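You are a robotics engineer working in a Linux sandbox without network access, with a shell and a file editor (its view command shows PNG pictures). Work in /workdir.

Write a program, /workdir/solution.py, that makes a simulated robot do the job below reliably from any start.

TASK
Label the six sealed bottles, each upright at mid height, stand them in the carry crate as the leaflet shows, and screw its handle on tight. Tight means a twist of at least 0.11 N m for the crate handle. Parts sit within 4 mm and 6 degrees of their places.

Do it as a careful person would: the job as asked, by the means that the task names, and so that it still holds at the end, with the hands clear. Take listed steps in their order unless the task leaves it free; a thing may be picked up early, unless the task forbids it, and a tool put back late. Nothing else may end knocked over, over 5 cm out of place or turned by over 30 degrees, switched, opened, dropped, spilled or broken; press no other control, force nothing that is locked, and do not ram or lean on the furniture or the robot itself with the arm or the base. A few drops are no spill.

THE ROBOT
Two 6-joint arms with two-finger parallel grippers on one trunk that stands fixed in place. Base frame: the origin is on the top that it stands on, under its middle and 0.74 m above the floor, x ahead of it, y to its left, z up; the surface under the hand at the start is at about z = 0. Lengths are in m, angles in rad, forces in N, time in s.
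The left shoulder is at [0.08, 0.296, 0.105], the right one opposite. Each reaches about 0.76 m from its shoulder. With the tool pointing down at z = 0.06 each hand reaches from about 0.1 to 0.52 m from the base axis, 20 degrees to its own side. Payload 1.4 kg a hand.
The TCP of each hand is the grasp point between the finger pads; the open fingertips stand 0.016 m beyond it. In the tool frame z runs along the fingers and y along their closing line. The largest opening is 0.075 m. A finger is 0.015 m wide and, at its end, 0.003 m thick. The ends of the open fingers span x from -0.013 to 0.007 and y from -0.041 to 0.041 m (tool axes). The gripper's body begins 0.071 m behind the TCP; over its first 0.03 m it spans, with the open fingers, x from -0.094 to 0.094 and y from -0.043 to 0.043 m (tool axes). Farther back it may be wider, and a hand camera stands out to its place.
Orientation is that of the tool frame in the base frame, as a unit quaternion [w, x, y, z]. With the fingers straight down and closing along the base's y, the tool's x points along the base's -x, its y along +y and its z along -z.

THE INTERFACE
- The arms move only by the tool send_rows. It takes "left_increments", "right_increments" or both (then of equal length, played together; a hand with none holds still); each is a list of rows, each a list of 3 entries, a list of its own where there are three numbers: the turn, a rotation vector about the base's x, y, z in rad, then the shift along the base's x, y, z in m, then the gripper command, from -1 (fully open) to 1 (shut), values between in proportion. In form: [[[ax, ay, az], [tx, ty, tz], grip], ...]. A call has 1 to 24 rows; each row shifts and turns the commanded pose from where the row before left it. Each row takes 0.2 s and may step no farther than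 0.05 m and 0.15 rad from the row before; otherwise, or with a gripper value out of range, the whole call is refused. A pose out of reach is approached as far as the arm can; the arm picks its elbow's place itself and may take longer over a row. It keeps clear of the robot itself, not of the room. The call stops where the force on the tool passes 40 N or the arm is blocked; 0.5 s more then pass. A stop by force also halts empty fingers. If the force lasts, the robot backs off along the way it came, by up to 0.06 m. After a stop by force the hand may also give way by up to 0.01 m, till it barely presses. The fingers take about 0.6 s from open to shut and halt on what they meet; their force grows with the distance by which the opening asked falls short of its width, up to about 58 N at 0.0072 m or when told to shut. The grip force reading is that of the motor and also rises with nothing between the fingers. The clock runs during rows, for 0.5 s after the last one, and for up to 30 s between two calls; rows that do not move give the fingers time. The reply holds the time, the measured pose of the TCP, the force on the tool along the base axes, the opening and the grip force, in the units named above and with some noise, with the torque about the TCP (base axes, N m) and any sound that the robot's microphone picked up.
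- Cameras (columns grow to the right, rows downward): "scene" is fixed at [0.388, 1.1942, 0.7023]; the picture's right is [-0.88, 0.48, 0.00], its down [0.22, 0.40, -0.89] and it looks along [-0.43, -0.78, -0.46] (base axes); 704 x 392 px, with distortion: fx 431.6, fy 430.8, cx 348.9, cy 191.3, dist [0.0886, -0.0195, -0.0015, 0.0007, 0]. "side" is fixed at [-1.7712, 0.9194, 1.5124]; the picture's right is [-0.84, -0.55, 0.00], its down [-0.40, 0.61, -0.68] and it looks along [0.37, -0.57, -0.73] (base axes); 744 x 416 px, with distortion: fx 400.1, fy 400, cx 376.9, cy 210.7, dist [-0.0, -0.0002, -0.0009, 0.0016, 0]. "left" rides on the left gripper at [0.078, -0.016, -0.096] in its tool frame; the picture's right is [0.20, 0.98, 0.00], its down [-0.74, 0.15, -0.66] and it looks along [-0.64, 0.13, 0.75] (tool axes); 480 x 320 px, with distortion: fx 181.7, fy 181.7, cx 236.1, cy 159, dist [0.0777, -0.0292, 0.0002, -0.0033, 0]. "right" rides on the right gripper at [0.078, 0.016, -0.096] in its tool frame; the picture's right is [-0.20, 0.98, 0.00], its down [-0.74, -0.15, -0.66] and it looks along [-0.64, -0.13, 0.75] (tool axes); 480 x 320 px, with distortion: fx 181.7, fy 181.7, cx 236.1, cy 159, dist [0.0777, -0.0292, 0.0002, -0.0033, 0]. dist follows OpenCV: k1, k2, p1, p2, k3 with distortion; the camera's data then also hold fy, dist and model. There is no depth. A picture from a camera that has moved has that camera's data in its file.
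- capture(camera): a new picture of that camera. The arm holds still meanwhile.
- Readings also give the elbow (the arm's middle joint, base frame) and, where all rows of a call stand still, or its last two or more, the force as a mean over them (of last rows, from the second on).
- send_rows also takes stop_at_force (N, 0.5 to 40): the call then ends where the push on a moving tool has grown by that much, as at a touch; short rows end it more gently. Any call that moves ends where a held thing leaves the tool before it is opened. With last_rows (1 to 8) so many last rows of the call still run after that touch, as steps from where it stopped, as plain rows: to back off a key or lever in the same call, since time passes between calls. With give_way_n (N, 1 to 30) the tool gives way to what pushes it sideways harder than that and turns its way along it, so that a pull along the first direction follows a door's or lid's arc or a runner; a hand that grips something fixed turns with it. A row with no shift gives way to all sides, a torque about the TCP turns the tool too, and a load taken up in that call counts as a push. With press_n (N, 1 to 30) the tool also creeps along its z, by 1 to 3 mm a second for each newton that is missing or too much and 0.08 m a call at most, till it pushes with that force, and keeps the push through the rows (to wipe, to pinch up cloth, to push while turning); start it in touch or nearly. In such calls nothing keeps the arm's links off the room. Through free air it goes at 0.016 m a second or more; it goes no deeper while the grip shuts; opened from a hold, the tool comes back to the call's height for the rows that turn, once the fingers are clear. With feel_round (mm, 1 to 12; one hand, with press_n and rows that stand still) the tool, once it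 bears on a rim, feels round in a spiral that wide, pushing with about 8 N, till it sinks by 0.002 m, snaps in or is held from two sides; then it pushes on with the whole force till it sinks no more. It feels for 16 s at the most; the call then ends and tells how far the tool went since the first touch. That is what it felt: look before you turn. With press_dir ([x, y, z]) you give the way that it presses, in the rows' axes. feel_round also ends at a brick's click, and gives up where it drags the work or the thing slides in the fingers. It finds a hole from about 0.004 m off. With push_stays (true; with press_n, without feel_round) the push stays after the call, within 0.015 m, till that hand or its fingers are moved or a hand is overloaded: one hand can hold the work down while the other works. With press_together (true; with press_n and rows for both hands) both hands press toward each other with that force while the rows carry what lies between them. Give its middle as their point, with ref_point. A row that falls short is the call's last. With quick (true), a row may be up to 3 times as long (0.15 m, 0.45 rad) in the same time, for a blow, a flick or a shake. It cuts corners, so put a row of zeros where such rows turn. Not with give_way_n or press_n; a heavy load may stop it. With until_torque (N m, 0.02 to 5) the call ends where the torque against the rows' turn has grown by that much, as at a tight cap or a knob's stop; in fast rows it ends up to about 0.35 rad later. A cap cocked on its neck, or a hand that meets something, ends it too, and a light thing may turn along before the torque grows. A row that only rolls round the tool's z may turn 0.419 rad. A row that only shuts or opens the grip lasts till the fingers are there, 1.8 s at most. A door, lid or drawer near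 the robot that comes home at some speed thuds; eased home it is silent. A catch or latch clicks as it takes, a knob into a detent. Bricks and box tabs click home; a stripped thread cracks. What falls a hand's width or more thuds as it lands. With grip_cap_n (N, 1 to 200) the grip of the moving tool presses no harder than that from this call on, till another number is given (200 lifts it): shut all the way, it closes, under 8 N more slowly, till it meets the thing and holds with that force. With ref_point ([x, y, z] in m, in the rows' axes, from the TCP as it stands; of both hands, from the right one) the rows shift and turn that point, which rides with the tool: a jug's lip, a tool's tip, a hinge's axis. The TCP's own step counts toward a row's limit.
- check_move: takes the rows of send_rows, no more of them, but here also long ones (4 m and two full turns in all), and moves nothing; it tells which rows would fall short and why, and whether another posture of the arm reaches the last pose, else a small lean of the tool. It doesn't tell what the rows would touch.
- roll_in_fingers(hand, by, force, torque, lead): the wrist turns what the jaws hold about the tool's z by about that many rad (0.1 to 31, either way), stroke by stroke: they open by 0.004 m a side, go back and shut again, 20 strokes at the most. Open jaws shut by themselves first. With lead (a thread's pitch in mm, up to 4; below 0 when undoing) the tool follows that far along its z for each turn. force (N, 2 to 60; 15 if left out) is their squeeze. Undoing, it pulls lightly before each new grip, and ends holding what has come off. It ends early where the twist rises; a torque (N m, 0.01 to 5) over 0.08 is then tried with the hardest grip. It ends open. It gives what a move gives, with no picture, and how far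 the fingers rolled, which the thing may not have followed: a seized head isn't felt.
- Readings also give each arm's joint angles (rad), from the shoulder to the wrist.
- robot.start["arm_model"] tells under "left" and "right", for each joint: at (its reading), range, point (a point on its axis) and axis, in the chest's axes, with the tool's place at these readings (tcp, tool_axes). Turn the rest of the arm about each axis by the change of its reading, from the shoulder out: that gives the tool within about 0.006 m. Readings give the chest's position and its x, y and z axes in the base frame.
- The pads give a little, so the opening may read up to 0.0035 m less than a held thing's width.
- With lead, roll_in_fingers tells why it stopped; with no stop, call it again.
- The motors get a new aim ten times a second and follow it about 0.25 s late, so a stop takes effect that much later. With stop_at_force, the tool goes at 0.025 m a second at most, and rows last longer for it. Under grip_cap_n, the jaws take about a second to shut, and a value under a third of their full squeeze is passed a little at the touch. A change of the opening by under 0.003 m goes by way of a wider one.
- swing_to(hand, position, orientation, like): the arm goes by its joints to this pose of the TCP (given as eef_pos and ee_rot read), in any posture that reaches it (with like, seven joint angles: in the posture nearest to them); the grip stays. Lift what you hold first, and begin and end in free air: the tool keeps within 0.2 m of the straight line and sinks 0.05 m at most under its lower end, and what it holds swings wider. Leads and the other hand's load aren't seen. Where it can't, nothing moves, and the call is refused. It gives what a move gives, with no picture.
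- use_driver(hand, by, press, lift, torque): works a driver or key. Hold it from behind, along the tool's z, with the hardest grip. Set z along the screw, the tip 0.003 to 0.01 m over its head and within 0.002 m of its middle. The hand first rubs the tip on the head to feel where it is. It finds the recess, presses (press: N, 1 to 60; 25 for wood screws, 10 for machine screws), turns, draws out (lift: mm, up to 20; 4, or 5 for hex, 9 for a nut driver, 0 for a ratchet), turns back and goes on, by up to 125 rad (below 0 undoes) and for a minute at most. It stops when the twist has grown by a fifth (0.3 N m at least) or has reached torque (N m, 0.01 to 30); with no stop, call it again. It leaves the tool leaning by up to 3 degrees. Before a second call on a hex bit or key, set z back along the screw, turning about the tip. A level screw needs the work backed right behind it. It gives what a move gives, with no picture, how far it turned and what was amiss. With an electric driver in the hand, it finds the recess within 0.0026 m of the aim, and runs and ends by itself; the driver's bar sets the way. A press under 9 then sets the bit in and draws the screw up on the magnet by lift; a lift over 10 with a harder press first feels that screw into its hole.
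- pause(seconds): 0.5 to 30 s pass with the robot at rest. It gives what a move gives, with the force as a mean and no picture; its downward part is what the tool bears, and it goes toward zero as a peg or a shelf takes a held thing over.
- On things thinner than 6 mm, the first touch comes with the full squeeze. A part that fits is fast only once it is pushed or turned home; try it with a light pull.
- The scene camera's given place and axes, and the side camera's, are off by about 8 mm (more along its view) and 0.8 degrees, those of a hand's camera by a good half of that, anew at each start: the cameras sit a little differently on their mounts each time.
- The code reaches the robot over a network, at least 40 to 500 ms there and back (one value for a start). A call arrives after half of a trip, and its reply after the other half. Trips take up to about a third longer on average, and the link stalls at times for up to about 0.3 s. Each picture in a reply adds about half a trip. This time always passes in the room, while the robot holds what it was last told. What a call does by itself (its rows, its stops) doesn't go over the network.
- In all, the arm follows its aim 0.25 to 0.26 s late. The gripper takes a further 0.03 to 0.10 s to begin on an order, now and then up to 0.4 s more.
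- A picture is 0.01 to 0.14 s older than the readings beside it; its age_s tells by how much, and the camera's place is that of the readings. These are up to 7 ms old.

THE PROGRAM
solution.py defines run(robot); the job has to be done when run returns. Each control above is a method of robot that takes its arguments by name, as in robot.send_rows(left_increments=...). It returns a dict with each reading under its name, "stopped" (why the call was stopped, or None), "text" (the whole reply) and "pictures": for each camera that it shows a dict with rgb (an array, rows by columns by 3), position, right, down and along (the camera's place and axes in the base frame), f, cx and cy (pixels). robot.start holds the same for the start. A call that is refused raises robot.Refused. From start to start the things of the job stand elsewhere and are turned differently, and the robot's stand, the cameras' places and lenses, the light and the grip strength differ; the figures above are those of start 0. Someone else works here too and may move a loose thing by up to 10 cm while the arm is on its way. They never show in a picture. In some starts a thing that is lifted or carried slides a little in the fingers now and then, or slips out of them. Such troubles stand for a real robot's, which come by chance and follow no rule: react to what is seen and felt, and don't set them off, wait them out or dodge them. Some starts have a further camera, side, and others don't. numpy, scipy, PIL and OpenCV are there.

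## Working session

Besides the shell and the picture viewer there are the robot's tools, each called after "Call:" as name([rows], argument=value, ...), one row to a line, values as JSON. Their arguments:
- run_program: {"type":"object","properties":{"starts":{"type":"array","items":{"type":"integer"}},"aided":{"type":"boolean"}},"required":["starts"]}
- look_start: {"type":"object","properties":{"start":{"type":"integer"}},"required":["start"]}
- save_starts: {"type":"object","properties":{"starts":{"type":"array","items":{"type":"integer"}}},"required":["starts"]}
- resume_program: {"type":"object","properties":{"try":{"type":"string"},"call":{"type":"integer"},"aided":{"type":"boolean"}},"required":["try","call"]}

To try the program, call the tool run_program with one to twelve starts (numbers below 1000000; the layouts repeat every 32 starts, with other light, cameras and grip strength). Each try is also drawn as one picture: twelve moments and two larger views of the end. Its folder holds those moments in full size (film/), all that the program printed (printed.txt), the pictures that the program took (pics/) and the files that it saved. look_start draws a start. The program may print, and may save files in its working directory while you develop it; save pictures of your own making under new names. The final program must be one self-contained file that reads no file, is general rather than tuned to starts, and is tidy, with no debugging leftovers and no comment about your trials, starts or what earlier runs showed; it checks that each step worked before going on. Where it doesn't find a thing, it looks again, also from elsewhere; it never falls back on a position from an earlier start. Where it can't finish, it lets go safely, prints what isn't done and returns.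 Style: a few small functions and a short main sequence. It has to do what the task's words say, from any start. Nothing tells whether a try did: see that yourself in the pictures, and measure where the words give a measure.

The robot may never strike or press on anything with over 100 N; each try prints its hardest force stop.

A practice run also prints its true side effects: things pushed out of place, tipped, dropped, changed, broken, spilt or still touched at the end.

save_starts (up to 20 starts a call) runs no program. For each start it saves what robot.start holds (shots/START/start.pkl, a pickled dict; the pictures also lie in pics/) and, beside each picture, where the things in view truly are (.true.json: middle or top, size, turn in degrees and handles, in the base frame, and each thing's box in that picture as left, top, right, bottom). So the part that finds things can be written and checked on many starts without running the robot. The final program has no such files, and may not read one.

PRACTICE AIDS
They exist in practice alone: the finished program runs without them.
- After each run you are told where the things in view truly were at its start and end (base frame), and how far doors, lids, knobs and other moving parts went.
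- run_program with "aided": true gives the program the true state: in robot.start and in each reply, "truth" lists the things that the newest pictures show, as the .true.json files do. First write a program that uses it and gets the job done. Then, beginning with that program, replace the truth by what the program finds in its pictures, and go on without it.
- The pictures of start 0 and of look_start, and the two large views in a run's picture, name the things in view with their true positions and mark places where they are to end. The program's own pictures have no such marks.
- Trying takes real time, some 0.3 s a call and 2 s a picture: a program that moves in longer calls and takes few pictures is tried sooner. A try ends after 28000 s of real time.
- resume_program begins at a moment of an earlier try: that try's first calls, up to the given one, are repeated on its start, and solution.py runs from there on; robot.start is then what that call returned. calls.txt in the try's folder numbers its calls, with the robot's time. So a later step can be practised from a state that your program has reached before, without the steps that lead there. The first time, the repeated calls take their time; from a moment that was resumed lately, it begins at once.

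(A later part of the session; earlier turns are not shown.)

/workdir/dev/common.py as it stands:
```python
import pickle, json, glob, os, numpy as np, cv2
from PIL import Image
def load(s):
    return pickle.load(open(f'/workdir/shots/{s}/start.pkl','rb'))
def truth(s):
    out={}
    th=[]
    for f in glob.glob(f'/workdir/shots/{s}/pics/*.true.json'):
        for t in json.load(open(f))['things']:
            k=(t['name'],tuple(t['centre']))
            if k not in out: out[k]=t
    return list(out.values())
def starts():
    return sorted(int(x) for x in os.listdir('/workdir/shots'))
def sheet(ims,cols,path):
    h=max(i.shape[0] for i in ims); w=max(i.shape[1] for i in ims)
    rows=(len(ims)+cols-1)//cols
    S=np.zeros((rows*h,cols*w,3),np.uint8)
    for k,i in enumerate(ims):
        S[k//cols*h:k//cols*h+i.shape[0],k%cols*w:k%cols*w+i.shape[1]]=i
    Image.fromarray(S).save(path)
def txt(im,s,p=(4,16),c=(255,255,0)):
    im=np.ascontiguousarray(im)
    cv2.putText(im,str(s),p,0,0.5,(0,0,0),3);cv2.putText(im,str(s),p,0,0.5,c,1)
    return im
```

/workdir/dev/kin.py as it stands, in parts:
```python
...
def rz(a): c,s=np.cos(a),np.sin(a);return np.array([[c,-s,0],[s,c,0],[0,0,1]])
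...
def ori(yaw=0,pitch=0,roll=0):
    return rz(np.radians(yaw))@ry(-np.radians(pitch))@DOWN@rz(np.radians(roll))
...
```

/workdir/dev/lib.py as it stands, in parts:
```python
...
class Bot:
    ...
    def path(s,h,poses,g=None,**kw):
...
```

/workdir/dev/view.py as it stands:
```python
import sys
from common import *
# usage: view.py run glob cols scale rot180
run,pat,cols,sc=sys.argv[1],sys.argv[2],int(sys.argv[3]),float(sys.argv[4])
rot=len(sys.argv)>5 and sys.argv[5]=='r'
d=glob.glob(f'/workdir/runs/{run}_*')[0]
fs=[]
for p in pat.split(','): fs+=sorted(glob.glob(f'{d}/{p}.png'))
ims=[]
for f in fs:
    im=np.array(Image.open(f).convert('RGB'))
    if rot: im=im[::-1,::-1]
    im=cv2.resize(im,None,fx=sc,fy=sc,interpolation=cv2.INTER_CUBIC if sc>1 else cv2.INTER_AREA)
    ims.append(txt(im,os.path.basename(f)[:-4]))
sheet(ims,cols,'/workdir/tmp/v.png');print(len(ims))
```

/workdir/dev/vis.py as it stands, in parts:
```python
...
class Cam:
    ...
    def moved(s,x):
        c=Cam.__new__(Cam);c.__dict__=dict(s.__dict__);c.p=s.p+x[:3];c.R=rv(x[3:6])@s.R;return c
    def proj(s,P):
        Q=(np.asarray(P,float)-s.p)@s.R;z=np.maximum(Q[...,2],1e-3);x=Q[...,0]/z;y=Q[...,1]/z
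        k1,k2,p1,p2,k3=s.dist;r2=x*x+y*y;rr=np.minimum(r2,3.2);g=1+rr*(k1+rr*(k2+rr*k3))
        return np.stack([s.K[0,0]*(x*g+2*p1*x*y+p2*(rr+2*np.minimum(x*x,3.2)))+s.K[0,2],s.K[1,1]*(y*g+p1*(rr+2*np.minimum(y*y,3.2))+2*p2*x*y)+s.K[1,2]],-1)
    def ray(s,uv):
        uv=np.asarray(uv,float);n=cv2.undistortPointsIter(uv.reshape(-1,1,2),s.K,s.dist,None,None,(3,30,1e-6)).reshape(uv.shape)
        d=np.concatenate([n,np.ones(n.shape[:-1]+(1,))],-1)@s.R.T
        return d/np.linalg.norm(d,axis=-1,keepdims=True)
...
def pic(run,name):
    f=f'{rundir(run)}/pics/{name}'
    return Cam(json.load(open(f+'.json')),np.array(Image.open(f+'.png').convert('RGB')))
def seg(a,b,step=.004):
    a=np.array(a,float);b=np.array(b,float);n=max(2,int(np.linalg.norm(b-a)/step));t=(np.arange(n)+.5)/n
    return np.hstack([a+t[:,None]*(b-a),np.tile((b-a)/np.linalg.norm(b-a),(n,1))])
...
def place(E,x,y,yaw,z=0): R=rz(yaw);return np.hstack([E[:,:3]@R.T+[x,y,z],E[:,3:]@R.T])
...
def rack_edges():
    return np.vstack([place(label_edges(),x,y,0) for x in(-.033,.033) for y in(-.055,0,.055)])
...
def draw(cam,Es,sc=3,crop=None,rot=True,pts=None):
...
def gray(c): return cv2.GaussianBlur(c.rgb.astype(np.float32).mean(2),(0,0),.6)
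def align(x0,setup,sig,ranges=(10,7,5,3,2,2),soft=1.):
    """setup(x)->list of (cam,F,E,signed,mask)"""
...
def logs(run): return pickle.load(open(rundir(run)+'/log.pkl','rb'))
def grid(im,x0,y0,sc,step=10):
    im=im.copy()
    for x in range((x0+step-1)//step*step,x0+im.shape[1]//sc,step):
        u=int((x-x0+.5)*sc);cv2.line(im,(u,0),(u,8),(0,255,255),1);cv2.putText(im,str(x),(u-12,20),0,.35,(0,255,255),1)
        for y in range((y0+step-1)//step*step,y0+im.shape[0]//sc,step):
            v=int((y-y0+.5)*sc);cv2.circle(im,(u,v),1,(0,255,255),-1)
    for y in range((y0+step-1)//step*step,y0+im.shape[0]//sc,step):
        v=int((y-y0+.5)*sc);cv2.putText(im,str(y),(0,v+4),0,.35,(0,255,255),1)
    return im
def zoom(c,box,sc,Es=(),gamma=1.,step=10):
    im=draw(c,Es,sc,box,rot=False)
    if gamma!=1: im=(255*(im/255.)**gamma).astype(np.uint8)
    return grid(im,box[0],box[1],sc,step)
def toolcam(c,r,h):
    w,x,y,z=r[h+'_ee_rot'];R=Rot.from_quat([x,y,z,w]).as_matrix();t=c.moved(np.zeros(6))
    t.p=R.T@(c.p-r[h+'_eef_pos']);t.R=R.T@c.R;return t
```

View /workdir/tmp/v.png

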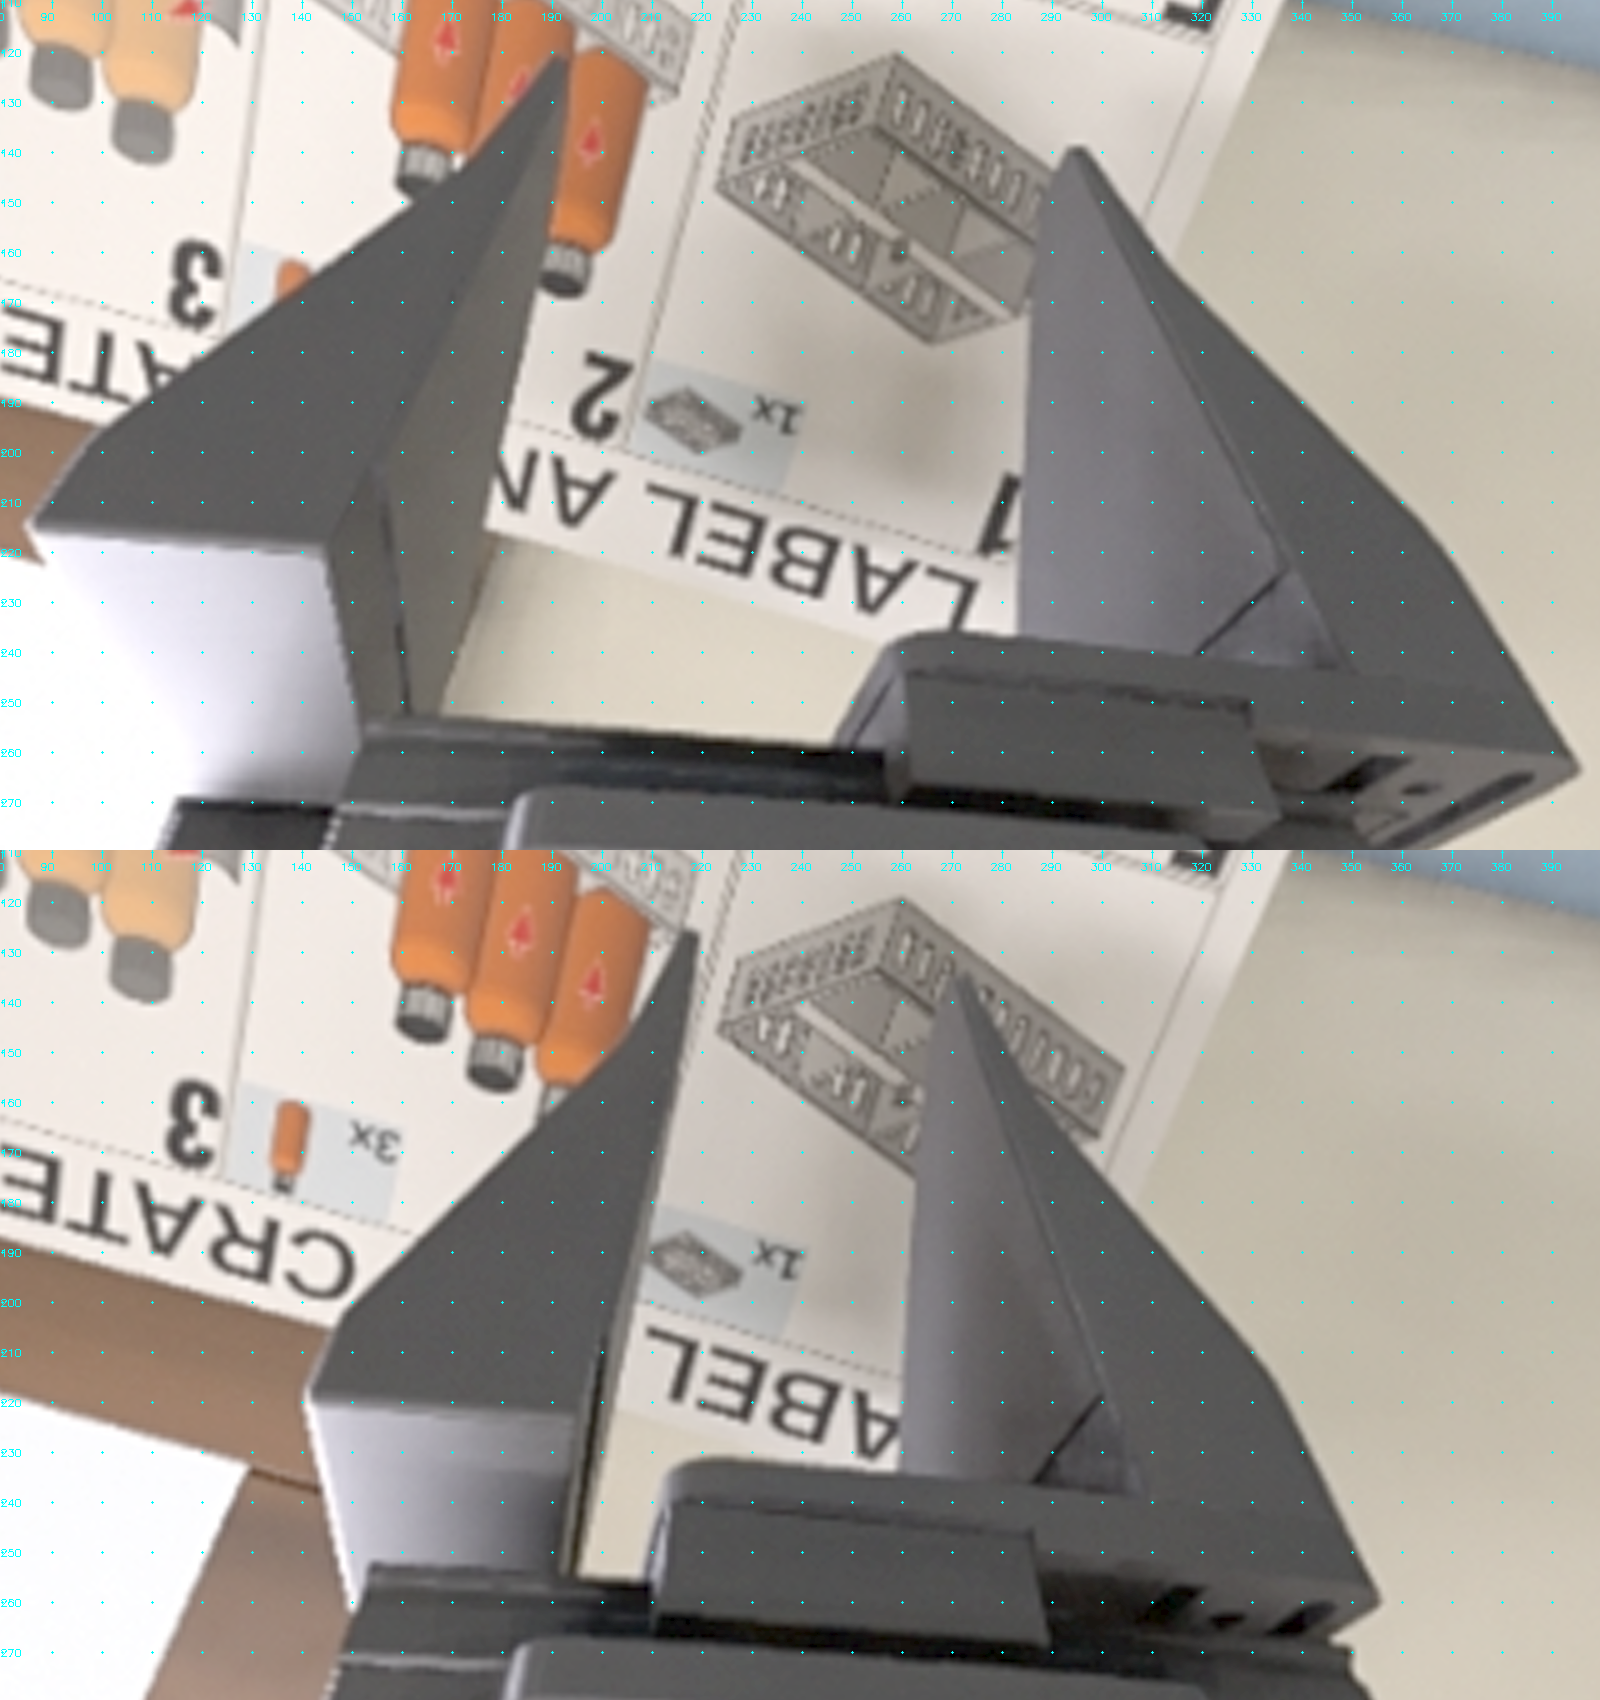

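```bash
cd /workdir/dev; sed -i 's/^def seg(a,b,step=.004):/def seg(a,b,step=.004,n=None):/; s/n=max(2,int(np.linalg.norm(b-a)\/step));t=/n=n or max(2,int(np.linalg.norm(b-a)\/step));t=/' vis.py; python3 - <<'E'
from vis import *
G=logs('008')
print(np.array([toolcam(Cam(g['pic']),g['r'],g['cam']).p for g in G if g['cam']!='scene'])*1000)
C=[toolcam(Cam(g['pic']),g['r'],g['cam']) for g in G[:5]]
for c in C: c.p=np.array([.078,-.0162,-.0966]);c.R=C[0].R
gaps=[g['r']['left_finger_gap'] for g in G[:5]]
def fing(x,gap,s):
    t0,t1,z1,t2,z2,t3,b0,b1,b2=x
    A=[[.007,t0,.015],[.007,t1,z1],[.007,t2,z2],[.007,t3,-.06]]
    B=[[b2,0,-.03],[b1,0,-.01],[b0,0,.012]]
    E=[seg(a,b,n=n)[1:-1] for a,b,n in zip(A,A[1:],(14,20,7))]+[seg([.007,.0005,.016],[.007,.0025,.016],n=2)]
    if gap>.05: E+=[seg(a,b,n=8) for a,b in zip(B,B[1:])]
    E=np.vstack(E);E[:,1]+=gap/2;E[:,[1,4]]*=s;E[:,3:]*=s
    return E
x0=np.array([-.001,-.005,-.0047,0,0,0,.003,.0085,-.01,.0255,-.048,.0255,-.008,-.022,-.04])
F=[gray(c) for c in C]
def setup(x): return [(c.moved(x[:6]),-f,np.vstack([fing(x[6:],g,s) for s in(1,-1)]),False,None) for c,f,g in zip(C[:4],F,gaps)]
x,i=align(x0,setup,[.003]*3+[.007]*3+[.005]*9,(5,4,3,2,2,2,1.5))
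print(x*1000,i['n'],i['inl'],i['med'],i['sd']*1000)
S=setup(x)
sheet([zoom(S[k][0],(80,110,400,280),2.5,[S[k][2]],gamma=.6) if 0 else draw(S[k][0],[S[k][2]],2.5,(80,110,400,280),rot=False) for k in (0,2)],2,'../tmp/v.png')
E
```

```text
[[ 76.8477 -16.395  -96.1223]
 [ 76.9696 -16.1292 -96.6519]
 [ 76.9877 -16.407  -96.7587]
 [ 76.9064 -16.4893 -96.6774]
 [ 76.9646 -16.469  -96.5986]
 [ 77.6575  15.8506 -96.1654]
 [ 78.0971 -15.433  -97.8839]
 [ 77.7131  15.7213 -96.1794]
 [ 77.3379 -16.5742 -96.7844]
 [ 77.7131  15.7213 -96.1794]
 [ 77.8727 -17.4449 -96.7945]]
[ -1.3228  -5.1385  -3.1063  -4.1274  -0.3078   7.0679   3.0235   7.4804 -10.5521  25.0643 -52.6006  25.0386  -8.7554 -24.8953 -39.4986] 302 288 0.10080920927168768 [0.2693 0.2445 0.4793 1.3624 2.869  1.6174 0.1319 0.1889 0.563  0.206  0.5308 0.1917 0.9628 0.5874 0.6917]
```

```bash
cd /workdir/dev; cat >> vis.py <<'E'
def fitrack(c,E):
    F=cv2.GaussianBlur(c.rgb[...,2].astype(np.float32),(0,0),.6)
    x,i=align(np.zeros(6),lambda x:[(c.moved(x),F,E,True,None)],[.008]*3+[.04]*3,(12,10,7,5,3,2,2))
    return c.moved(x),x,i
def tri(obs):
    A=np.zeros((3,3));b=np.zeros(3)
    for c,u in obs:
        d=c.ray(u);M=np.eye(3)-np.outer(d,d);A+=M;b+=M@c.p
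    P=np.linalg.solve(A,b);return P,[np.round(np.linalg.norm(c.proj(P)-u),1) for c,u in obs]
E
python3 - <<'E'
from vis import *
E=place(rack_edges(),.219,-.139,np.radians(-173))
C={n:fitrack(pic('006',n+'_left'),E)[0] for n in ['017','024','026','029']}
G=logs('008');C['r'],x,i=fitrack(Cam(G[5]['pic']),E);print(x[:3]*1000,np.degrees(x[3:]),i['inl'],i['med'])
pickle.dump(C,open('../tmp/C.pkl','wb'))
sheet([zoom(C['029'],(150,100,480,230),4.5),zoom(C['017'],(130,30,340,210),3.3)],1,'../tmp/v.png')
sheet([zoom(C['r'],(90,50,350,190),5.5)],1,'../tmp/v2.png')
E
```

```text
[ 1.7419  3.2955 -3.7948] [-2.0596 -2.2231  0.2177] 185 0.12426349485641497Traceback (most recent call last):
  File "<stdin>", line 6, in <module>
  File "/workdir/dev/vis.py", line 89, in zoom
    return grid(im,box[0],box[1],sc,step)
  File "/workdir/dev/vis.py", line 79, in grid
    for x in range((x0+step-1)//step*step,x0+im.shape[1]//sc,step):
             ~~~~~^^^^^^^^^^^^^^^^^^^^^^^^^^^^^^^^^^^^^^^^^^^^^^^^
TypeError: 'float' object cannot be interpreted as an integer
```

View /workdir/tmp/v.png

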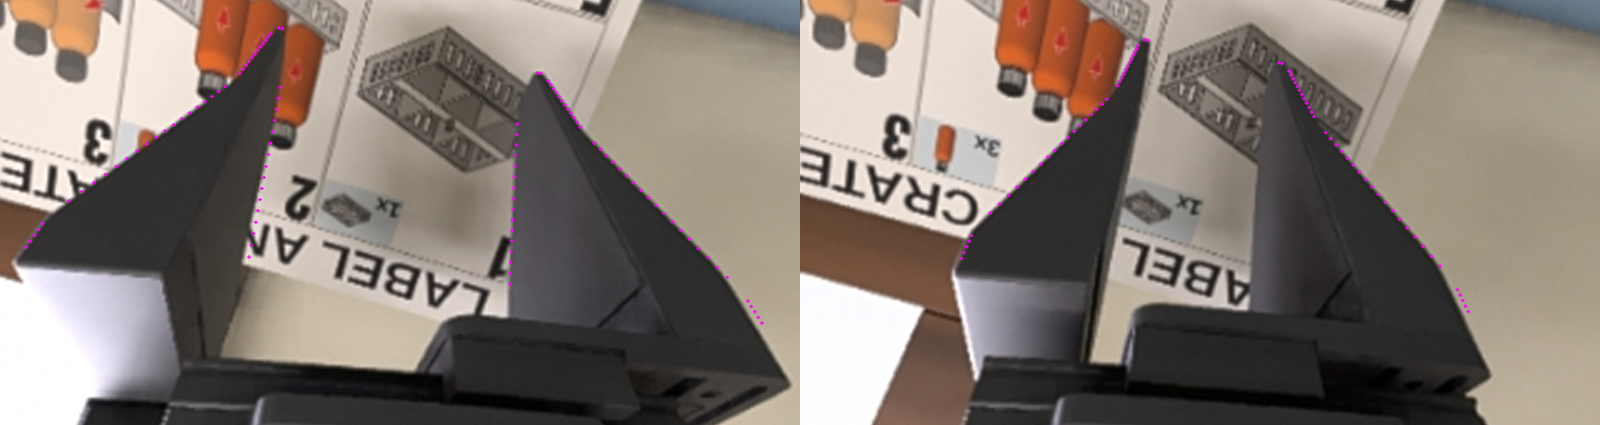

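View /workdir/tmp/v2.png

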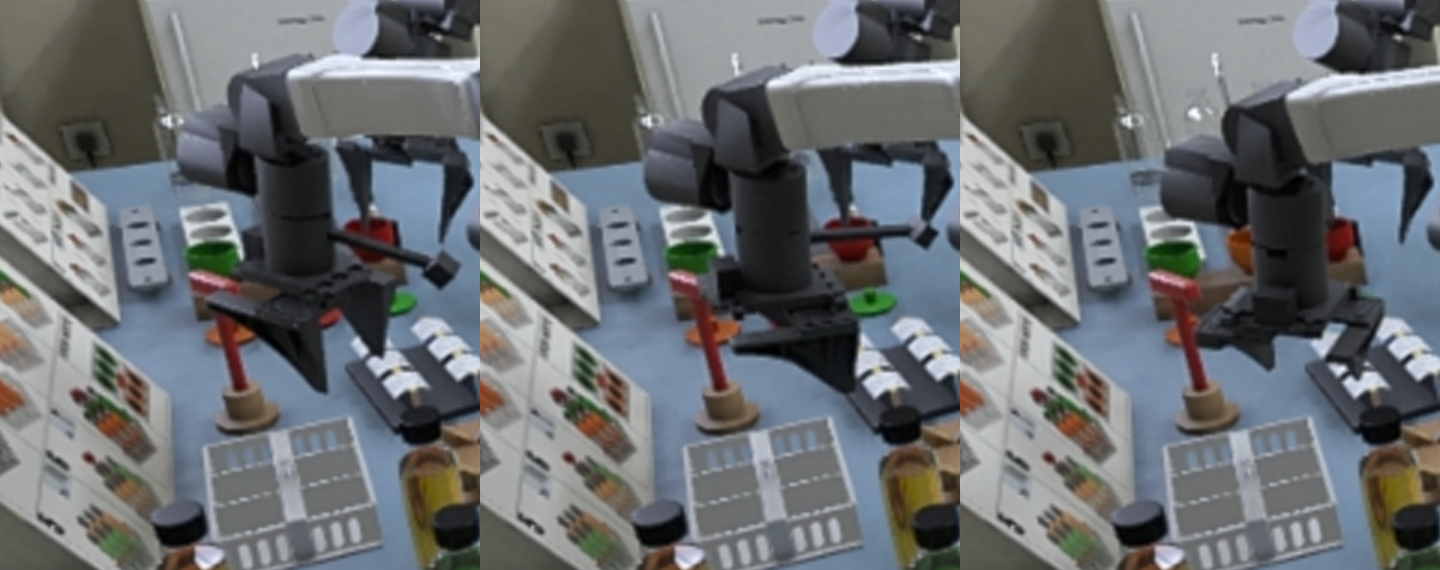

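```bash
cd /workdir/dev; sed -i 's/x0+im.shape\[1\]\/\/sc/int(x0+im.shape[1]\/\/sc)/; s/y0+im.shape\[0\]\/\/sc/int(y0+im.shape[0]\/\/sc)/' vis.py
python3 - <<'E'
from vis import *
C=pickle.load(open('../tmp/C.pkl','rb'))
sheet([zoom(C['029'],(150,30,480,220),3.5),zoom(C['r'],(90,50,350,190),4.4)],1,'../tmp/v.png')
E
```

```text
(no output)
```

View /workdir/tmp/v.png

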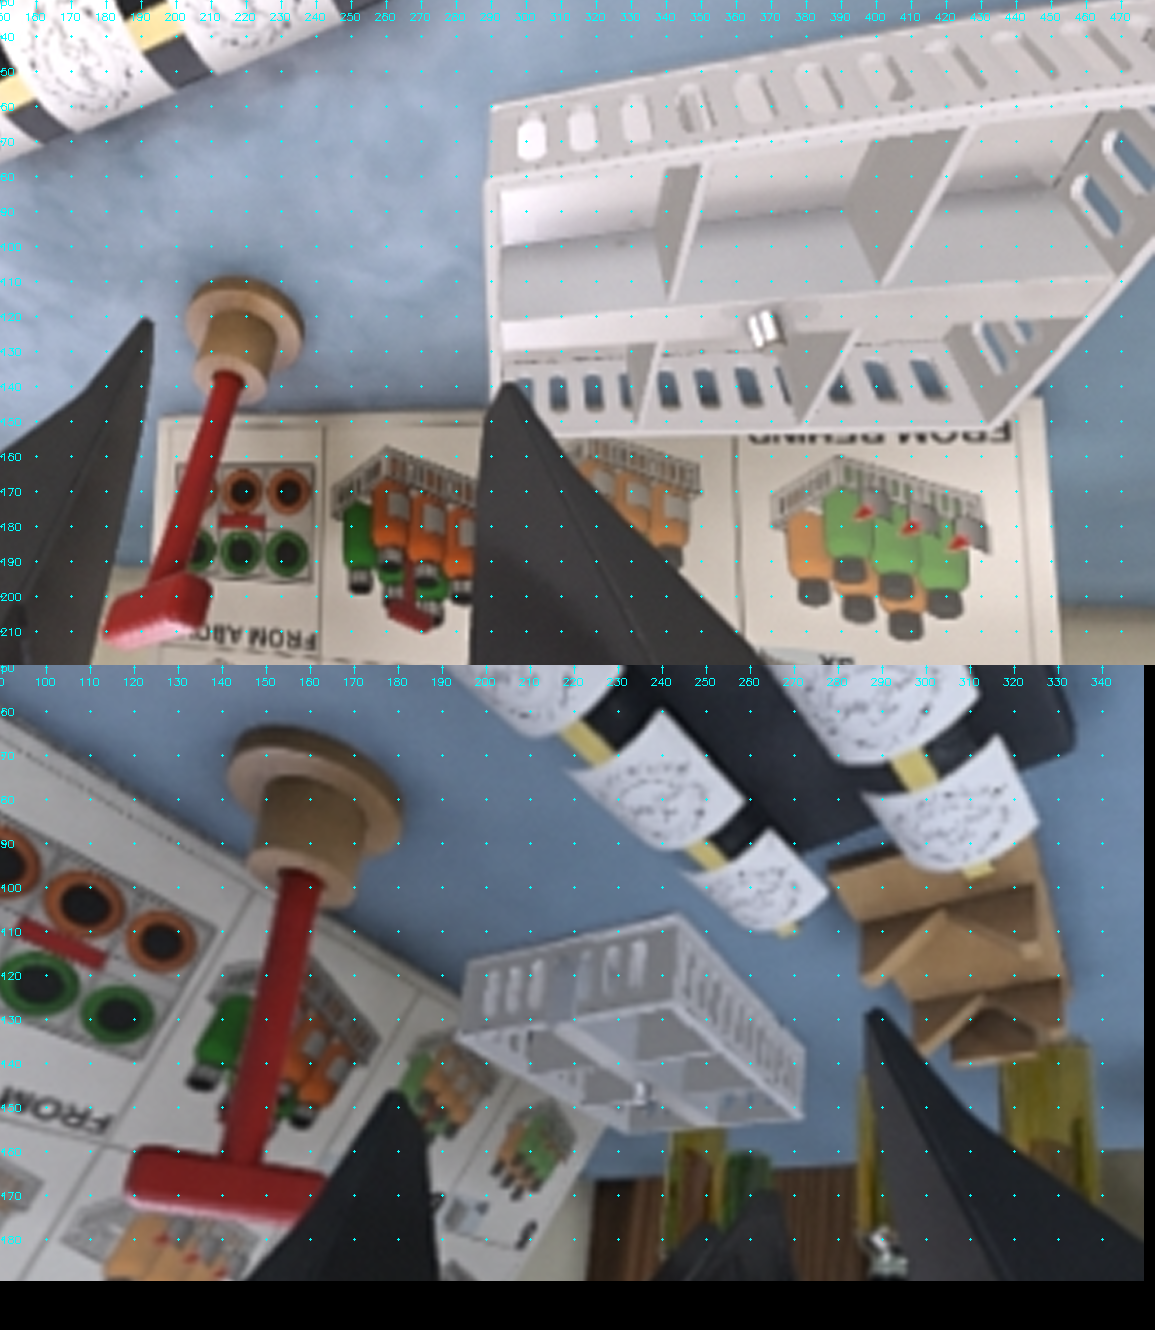

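```bash
cd /workdir/dev; cat > geom.py <<'E'
from vis import *
def boxedges(lo,hi,n=(14,10,4),bottom=True):
    E=[]
    for ax in range(3):
        o=[a for a in range(3) if a!=ax]
        for u in(lo,hi):
            for v in(lo,hi):
                a=np.zeros(3);a[o[0]]=u[o[0]];a[o[1]]=v[o[1]];b=a.copy();a[ax]=lo[ax];b[ax]=hi[ax]
                if n[ax] and (bottom or ax==2 or a[2]==hi[2]): E.append(seg(a,b,n=n[ax]))
    return np.vstack(E)
def hidden(P,eye,boxes):
    d=eye-P;d=np.where(abs(d)<1e-9,1e-9,d);out=np.zeros(len(P),bool)
    for lo,hi in boxes:
        a=(np.array(lo)+2e-4-P)/d;b=(np.array(hi)-2e-4-P)/d
        t0=np.minimum(a,b).max(1);t1=np.maximum(a,b).min(1);out|=(t1>np.maximum(t0,0))
    return out
def findc(cam,F,E,rng,mask=None,thr=5):
    u=cam.proj(E[:,:3]);t=cam.proj(E[:,:3]+1e-4*E[:,3:])-u;t/=np.linalg.norm(t,axis=1,keepdims=True)+1e-12
    n=np.c_[-t[:,1],t[:,0]];s=np.arange(-rng-1,rng+1.01,.5)
    q=(u[:,None]+s[None,:,None]*n[:,None])
    v=sum(cv2.remap(F,(q+k*t[:,None]).astype(np.float32),None,cv2.INTER_LINEAR,borderMode=cv2.BORDER_REPLICATE) for k in(-1,0,1))/3
    g=np.linalg.norm(v[:,:-2]-v[:,2:],axis=2);s=s[1:-1]
    k=np.clip(np.argmax(g*(1-.5*(s/rng)**2),1),1,len(s)-2);i=np.arange(len(k))
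    a,b,c=g[i,k-1],g[i,k],g[i,k+1];o=s[k]+.5*np.clip((a-c)/(2*(a-2*b+c)-1e-9),-1,1)
    e=u+o[:,None]*n;H,W=F.shape[:2]
    ok=(b>thr)&(b>=a)&(b>=c)&(u[:,0]>2)&(u[:,0]<W-3)&(u[:,1]>2)&(u[:,1]<H-3)&((E[:,:3]-cam.p)@cam.R[:,2]>.01)
    if mask is not None: ok&=~mask[np.clip(e[:,1].round().astype(int),0,H-1),np.clip(e[:,0].round().astype(int),0,W-1)]
    return e,n,ok
def ring(r,z,n=24,c=(0,0)):
    a=np.arange(n)*2*np.pi/n;return np.c_[c[0]+r*np.cos(a),c[1]+r*np.sin(a),z+0*a,-np.sin(a),np.cos(a),0*a]
def sides(eye,r,z0,z1,n=5,r1=None):
    a=np.arctan2(eye[1],eye[0]);d=np.hypot(eye[0],eye[1]);r1=r1 or r;E=[]
    for s in(1,-1):
        b=a+s*np.arccos(min(r/d,1));u=np.array([np.cos(b),np.sin(b)]);E.append(seg([*(r*u),z0],[*(r1*u),z1],n=n))
    return np.vstack(E)
def facing(E,eye): return ((eye[:2]-E[:,:2])*E[:,:2]).sum(1)>0
def crate(p,eye):
    a,b,h,ra,rb,rw,bw,bh,dx,dt,dh,sr,sh,fl=p
    B=[([-a,-b,0],[a,-b+.002,h]),([-a,b-.002,0],[a,b,h]),([-a,-b,0],[-a+.002,b,h]),([a-.002,-b,0],[a,b,h]),([-a,-bw,0],[a,bw,bh]),([dx-dt,-b,0],[dx+dt,b,dh]),([-dx-dt,-b,0],[-dx+dt,b,dh]),([-a,-b,0],[a,b,fl])]
    def rc(a,b,z): return boxedges([-a,-b,0],[a,b,z],(20,16,0),False)
    E=np.vstack([rc(a,b,0),boxedges([-a,-b,0],[a,b,h-.004],(0,0,6)),rc(ra,rb,h),rc(ra-rw,rb-rw,h)]+[seg([-.08,s*bw,z],[.08,s*bw,z],n=20) for s in(1,-1) for z in(bh,fl)]+[seg([s*dx+t*dt,u*.012,dh],[s*dx+t*dt,u*.06,dh],n=8) for s in(1,-1) for t in(1,-1) for u in(1,-1)]+[ring(sr,sh,8),sides(eye,sr,bh+.002,bh+.008,3)])
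    return E,~hidden(E[:,:3],eye,B)
def rack(p,eye):
    a,b,h,ry_,rw,rl,rh=p
    B=[([-a,-b,0],[a,b,h])]+[([s*ry_-rw,-rl,0],[s*ry_+rw,rl,rh]) for s in(1,-1)]+[([x-.017,y-.02,.038],[x+.017,y+.02,.0445]) for x in(-.033,.033) for y in(-.055,0,.055)]
    E=np.vstack([boxedges(*B[0],(14,20,0)),boxedges(*B[1],(2,30,6),False),boxedges(*B[2],(2,30,6),False)])
    n=len(E);E=np.vstack([E,rack_edges()]);ok=~hidden(E[:,:3],eye,B);ok[n:]=True
    return E,ok
def cradle(p,eye):
    a,b,h,x1,x2,t,w,vh,v0,vw,s0,s1,sw,sh=p
    B=[([-a,-b,0],[a,b,h]),([s0,-sw,0],[s1,sw,sh])]
    E=[boxedges(*B[0],(20,10,0)),boxedges(*B[1],(2,8,4),False)]
    for x in(x1,x2):
        for s in(1,-1):
            for u in(x-t,x+t): E+=[seg([u,0,v0],[u,s*vw,vh],n=6),seg([u,s*w,h],[u,s*w,vh],n=3)]
            E+=[seg([x-t,s*w,vh],[x+t,s*w,vh],n=2)]
            for k in range(1,6): B.append(([x-t,min(s*vw*k/5,s*w),0],[x+t,max(s*vw*k/5,s*w),v0+(vh-v0)*k/5-.0005]))
    E=np.vstack(E);return E,~hidden(E[:,:3],eye,B)
def handle(p,eye):
    r0,h0,r1,h1,sr,a,b,z0,z1=p
    R=[ring(r0,0),ring(r0,h0),ring(r1,h1),sides(eye,r1,h0+.003,h1-.002),sides(eye,sr,h1+.005,z0-.01,16),boxedges([-a,-b,z0],[a,b,z1],(8,2,2))]
    E=np.vstack(R);ok=~hidden(E[:,:3],eye,[([-a,-b,z0],[a,b,z1]),([-r1*.8,-r1*.8,0],[r1*.8,r1*.8,h1])]);ok[:24]&=facing(R[0],eye)
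    return E,ok
def gmask(c):
    g=cv2.GaussianBlur(c.rgb,(0,0),1).astype(int);m=np.zeros(g.shape[:2],np.uint8)
    for P in c.gpoly: cv2.fillPoly(m,[np.array(P,np.int32)],1)
    return cv2.dilate(m,np.ones((7,7)))>0
GL=[[(191,119),(172,141),(99,195),(83,214),(110,270),(100,320),(370,320),(397,264),(365,214),(314,163),(295,137),(286,155),(282,235),(255,236),(245,257),(168,251),(182,190),(194,130)]]
if __name__=='__main__':
    C=pickle.load(open('../tmp/C.pkl','rb'))
    for n in['015','019','022']:
        c=pic('006',n+'_left');c0=pic('006','017_left');c1=C['017']
        dR=c0.R.T@c1.R;dp=c0.R.T@(c1.p-c0.p);c.p=c.p+c.R@dp;c.R=c.R@dR;C[n]=c
    names=list(C);cams=[C[n] for n in names]
    for n,c in C.items():
        c.gpoly=GL if n!='r' else [[(288,127),(285,190),(295,260),(200,245),(186,160),(178,146),(150,190),(100,240),(70,320),(420,320),(410,220),(320,170)]];c.mask=gmask(c);c.F=cv2.GaussianBlur(c.rgb.astype(np.float32),(0,0),.6)
    O=[(crate,[.377,.058,np.radians(-92)],[.085,.064,.04,.0865,.0655,.004,.009,.036,.028,.001,.037,.003,.048,.003]),
       (rack,[.219,-.139,np.radians(-173)],[.055,.09,.008,.033,.004,.085,.045]),
       (cradle,[.203,.045,np.radians(-90)],[.075,.035,.008,-.05,.04,.006,.033,.028,.01,.028,-.075,-.067,.022,.036]),
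       (handle,[.394,-.15,np.radians(-59)],[.026,.008,.015,.035,.006,.029,.008,.15,.166])]
    if os.path.exists('../tmp/O.pkl'): O=[(f,a,b) for (f,_,_),(a,b) in zip(O,pickle.load(open('../tmp/O.pkl','rb')))]
    x0=np.concatenate([np.zeros(6*len(cams))]+[np.r_[a,b] for f,a,b in O]);sig=np.concatenate([[.004]*3+[.02]*3]*len(cams)+[[.0003,.0003,.005]+[.003]*len(b) for f,a,b in O])
    def setup(x):
        out=[]
        for i,c in enumerate(cams):
            c=c.moved(x[6*i:6*i+6]);k=6*len(cams);Es=[];Vs=[]
            for f,a,b in O:
                q=x[k:k+3];p=x[k+3:k+3+len(b)];k+=3+len(b)
                E,v=f(p,rz(-q[2])@(c.p-[q[0],q[1],0]));Es.append(place(E,*q));Vs.append(v)
            out.append((c,np.vstack(Es),np.concatenate(Vs)))
        return out
    x=x0.copy()
    for rng in(5,4,3,2.5,2,1.5,1.5):
        S=setup(x);M=[]
        for c,E,v in S:
            e,n,ok=findc(c,c.F,E,rng,c.mask);M.append((e,n,ok&v))
        res=lambda x:np.concatenate([((c.proj(E[:,:3])-e)*n).sum(1)[ok] for (c,E,v),(e,n,ok) in zip(setup(x),M)])
        r=res(x);J=np.array([(res(x+np.eye(len(x))[i]*1e-5)-r)/1e-5 for i in range(len(x))]).T;d=0*x
        for it in range(8):
            rr=r+J@d;w=1/(1+(rr/max(.4,rng*.2))**2);d=-np.linalg.solve((J.T*w)@J+np.diag(1/sig**2),(J.T*w)@r+(x-x0)/sig**2)
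        x=x+d;print(rng,len(r),np.median(abs(rr)))
    k=6*len(cams);sv=[]
    for f,a,b in O:
        print(f.__name__,x[k:k+2],np.degrees(x[k+2]),(x[k+3:k+3+len(b)]*1000).round(1));sv.append((a,x[k+3:k+3+len(b)]));k+=3+len(b)
    pickle.dump(sv,open('../tmp/O_new.pkl','wb'))
    S=dict(zip(names,setup(x)));pickle.dump({n:S[n][0] for n in S},open('../tmp/C2.pkl','wb'))
    sheet([draw(S[n][0],[S[n][1][S[n][2]]],3,b) for n,b in [('017',(130,110,400,300)),('029',(0,100,320,290)),('022',(20,60,340,320)),('r',(120,110,400,320))]],2,'../tmp/v.png')
E
time python3 geom.py
```

```text
5 3753 0.442559844314135
4 3990 0.26807292471467414
3 4027 0.22800585615697733
2.5 3977 0.20252585650414798
2 3759 0.1809195646153695
1.5 3436 0.15596781732546422
1.5 3496 0.1574964907746238
crate [0.3773 0.058 ] -92.11716776861336 [84.8 63.8 44.5 86.2 65.8  0.   7.9 44.8 28.3  0.  44.   3.1 46.8  0.8]
rack [ 0.219  -0.1389] -173.11031835319957 [60.3 88.4  8.  32.9  3.9 81.5 44.4]
cradle [0.2026 0.0449] -89.84334746286883 [ 75.   35.8   5.9 -50.7  35.1   5.9  33.6  28.5   6.7  28.9 -73.5 -66.   19.7  33.7]
handle [ 0.3941 -0.1499] -59.0019564069939 [ 29.8   8.7  17.8  39.2   6.4  27.8   6.5 147.5 164.5]
real	1m39.093s
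user	1m38.430s
sys	0m0.260s
```

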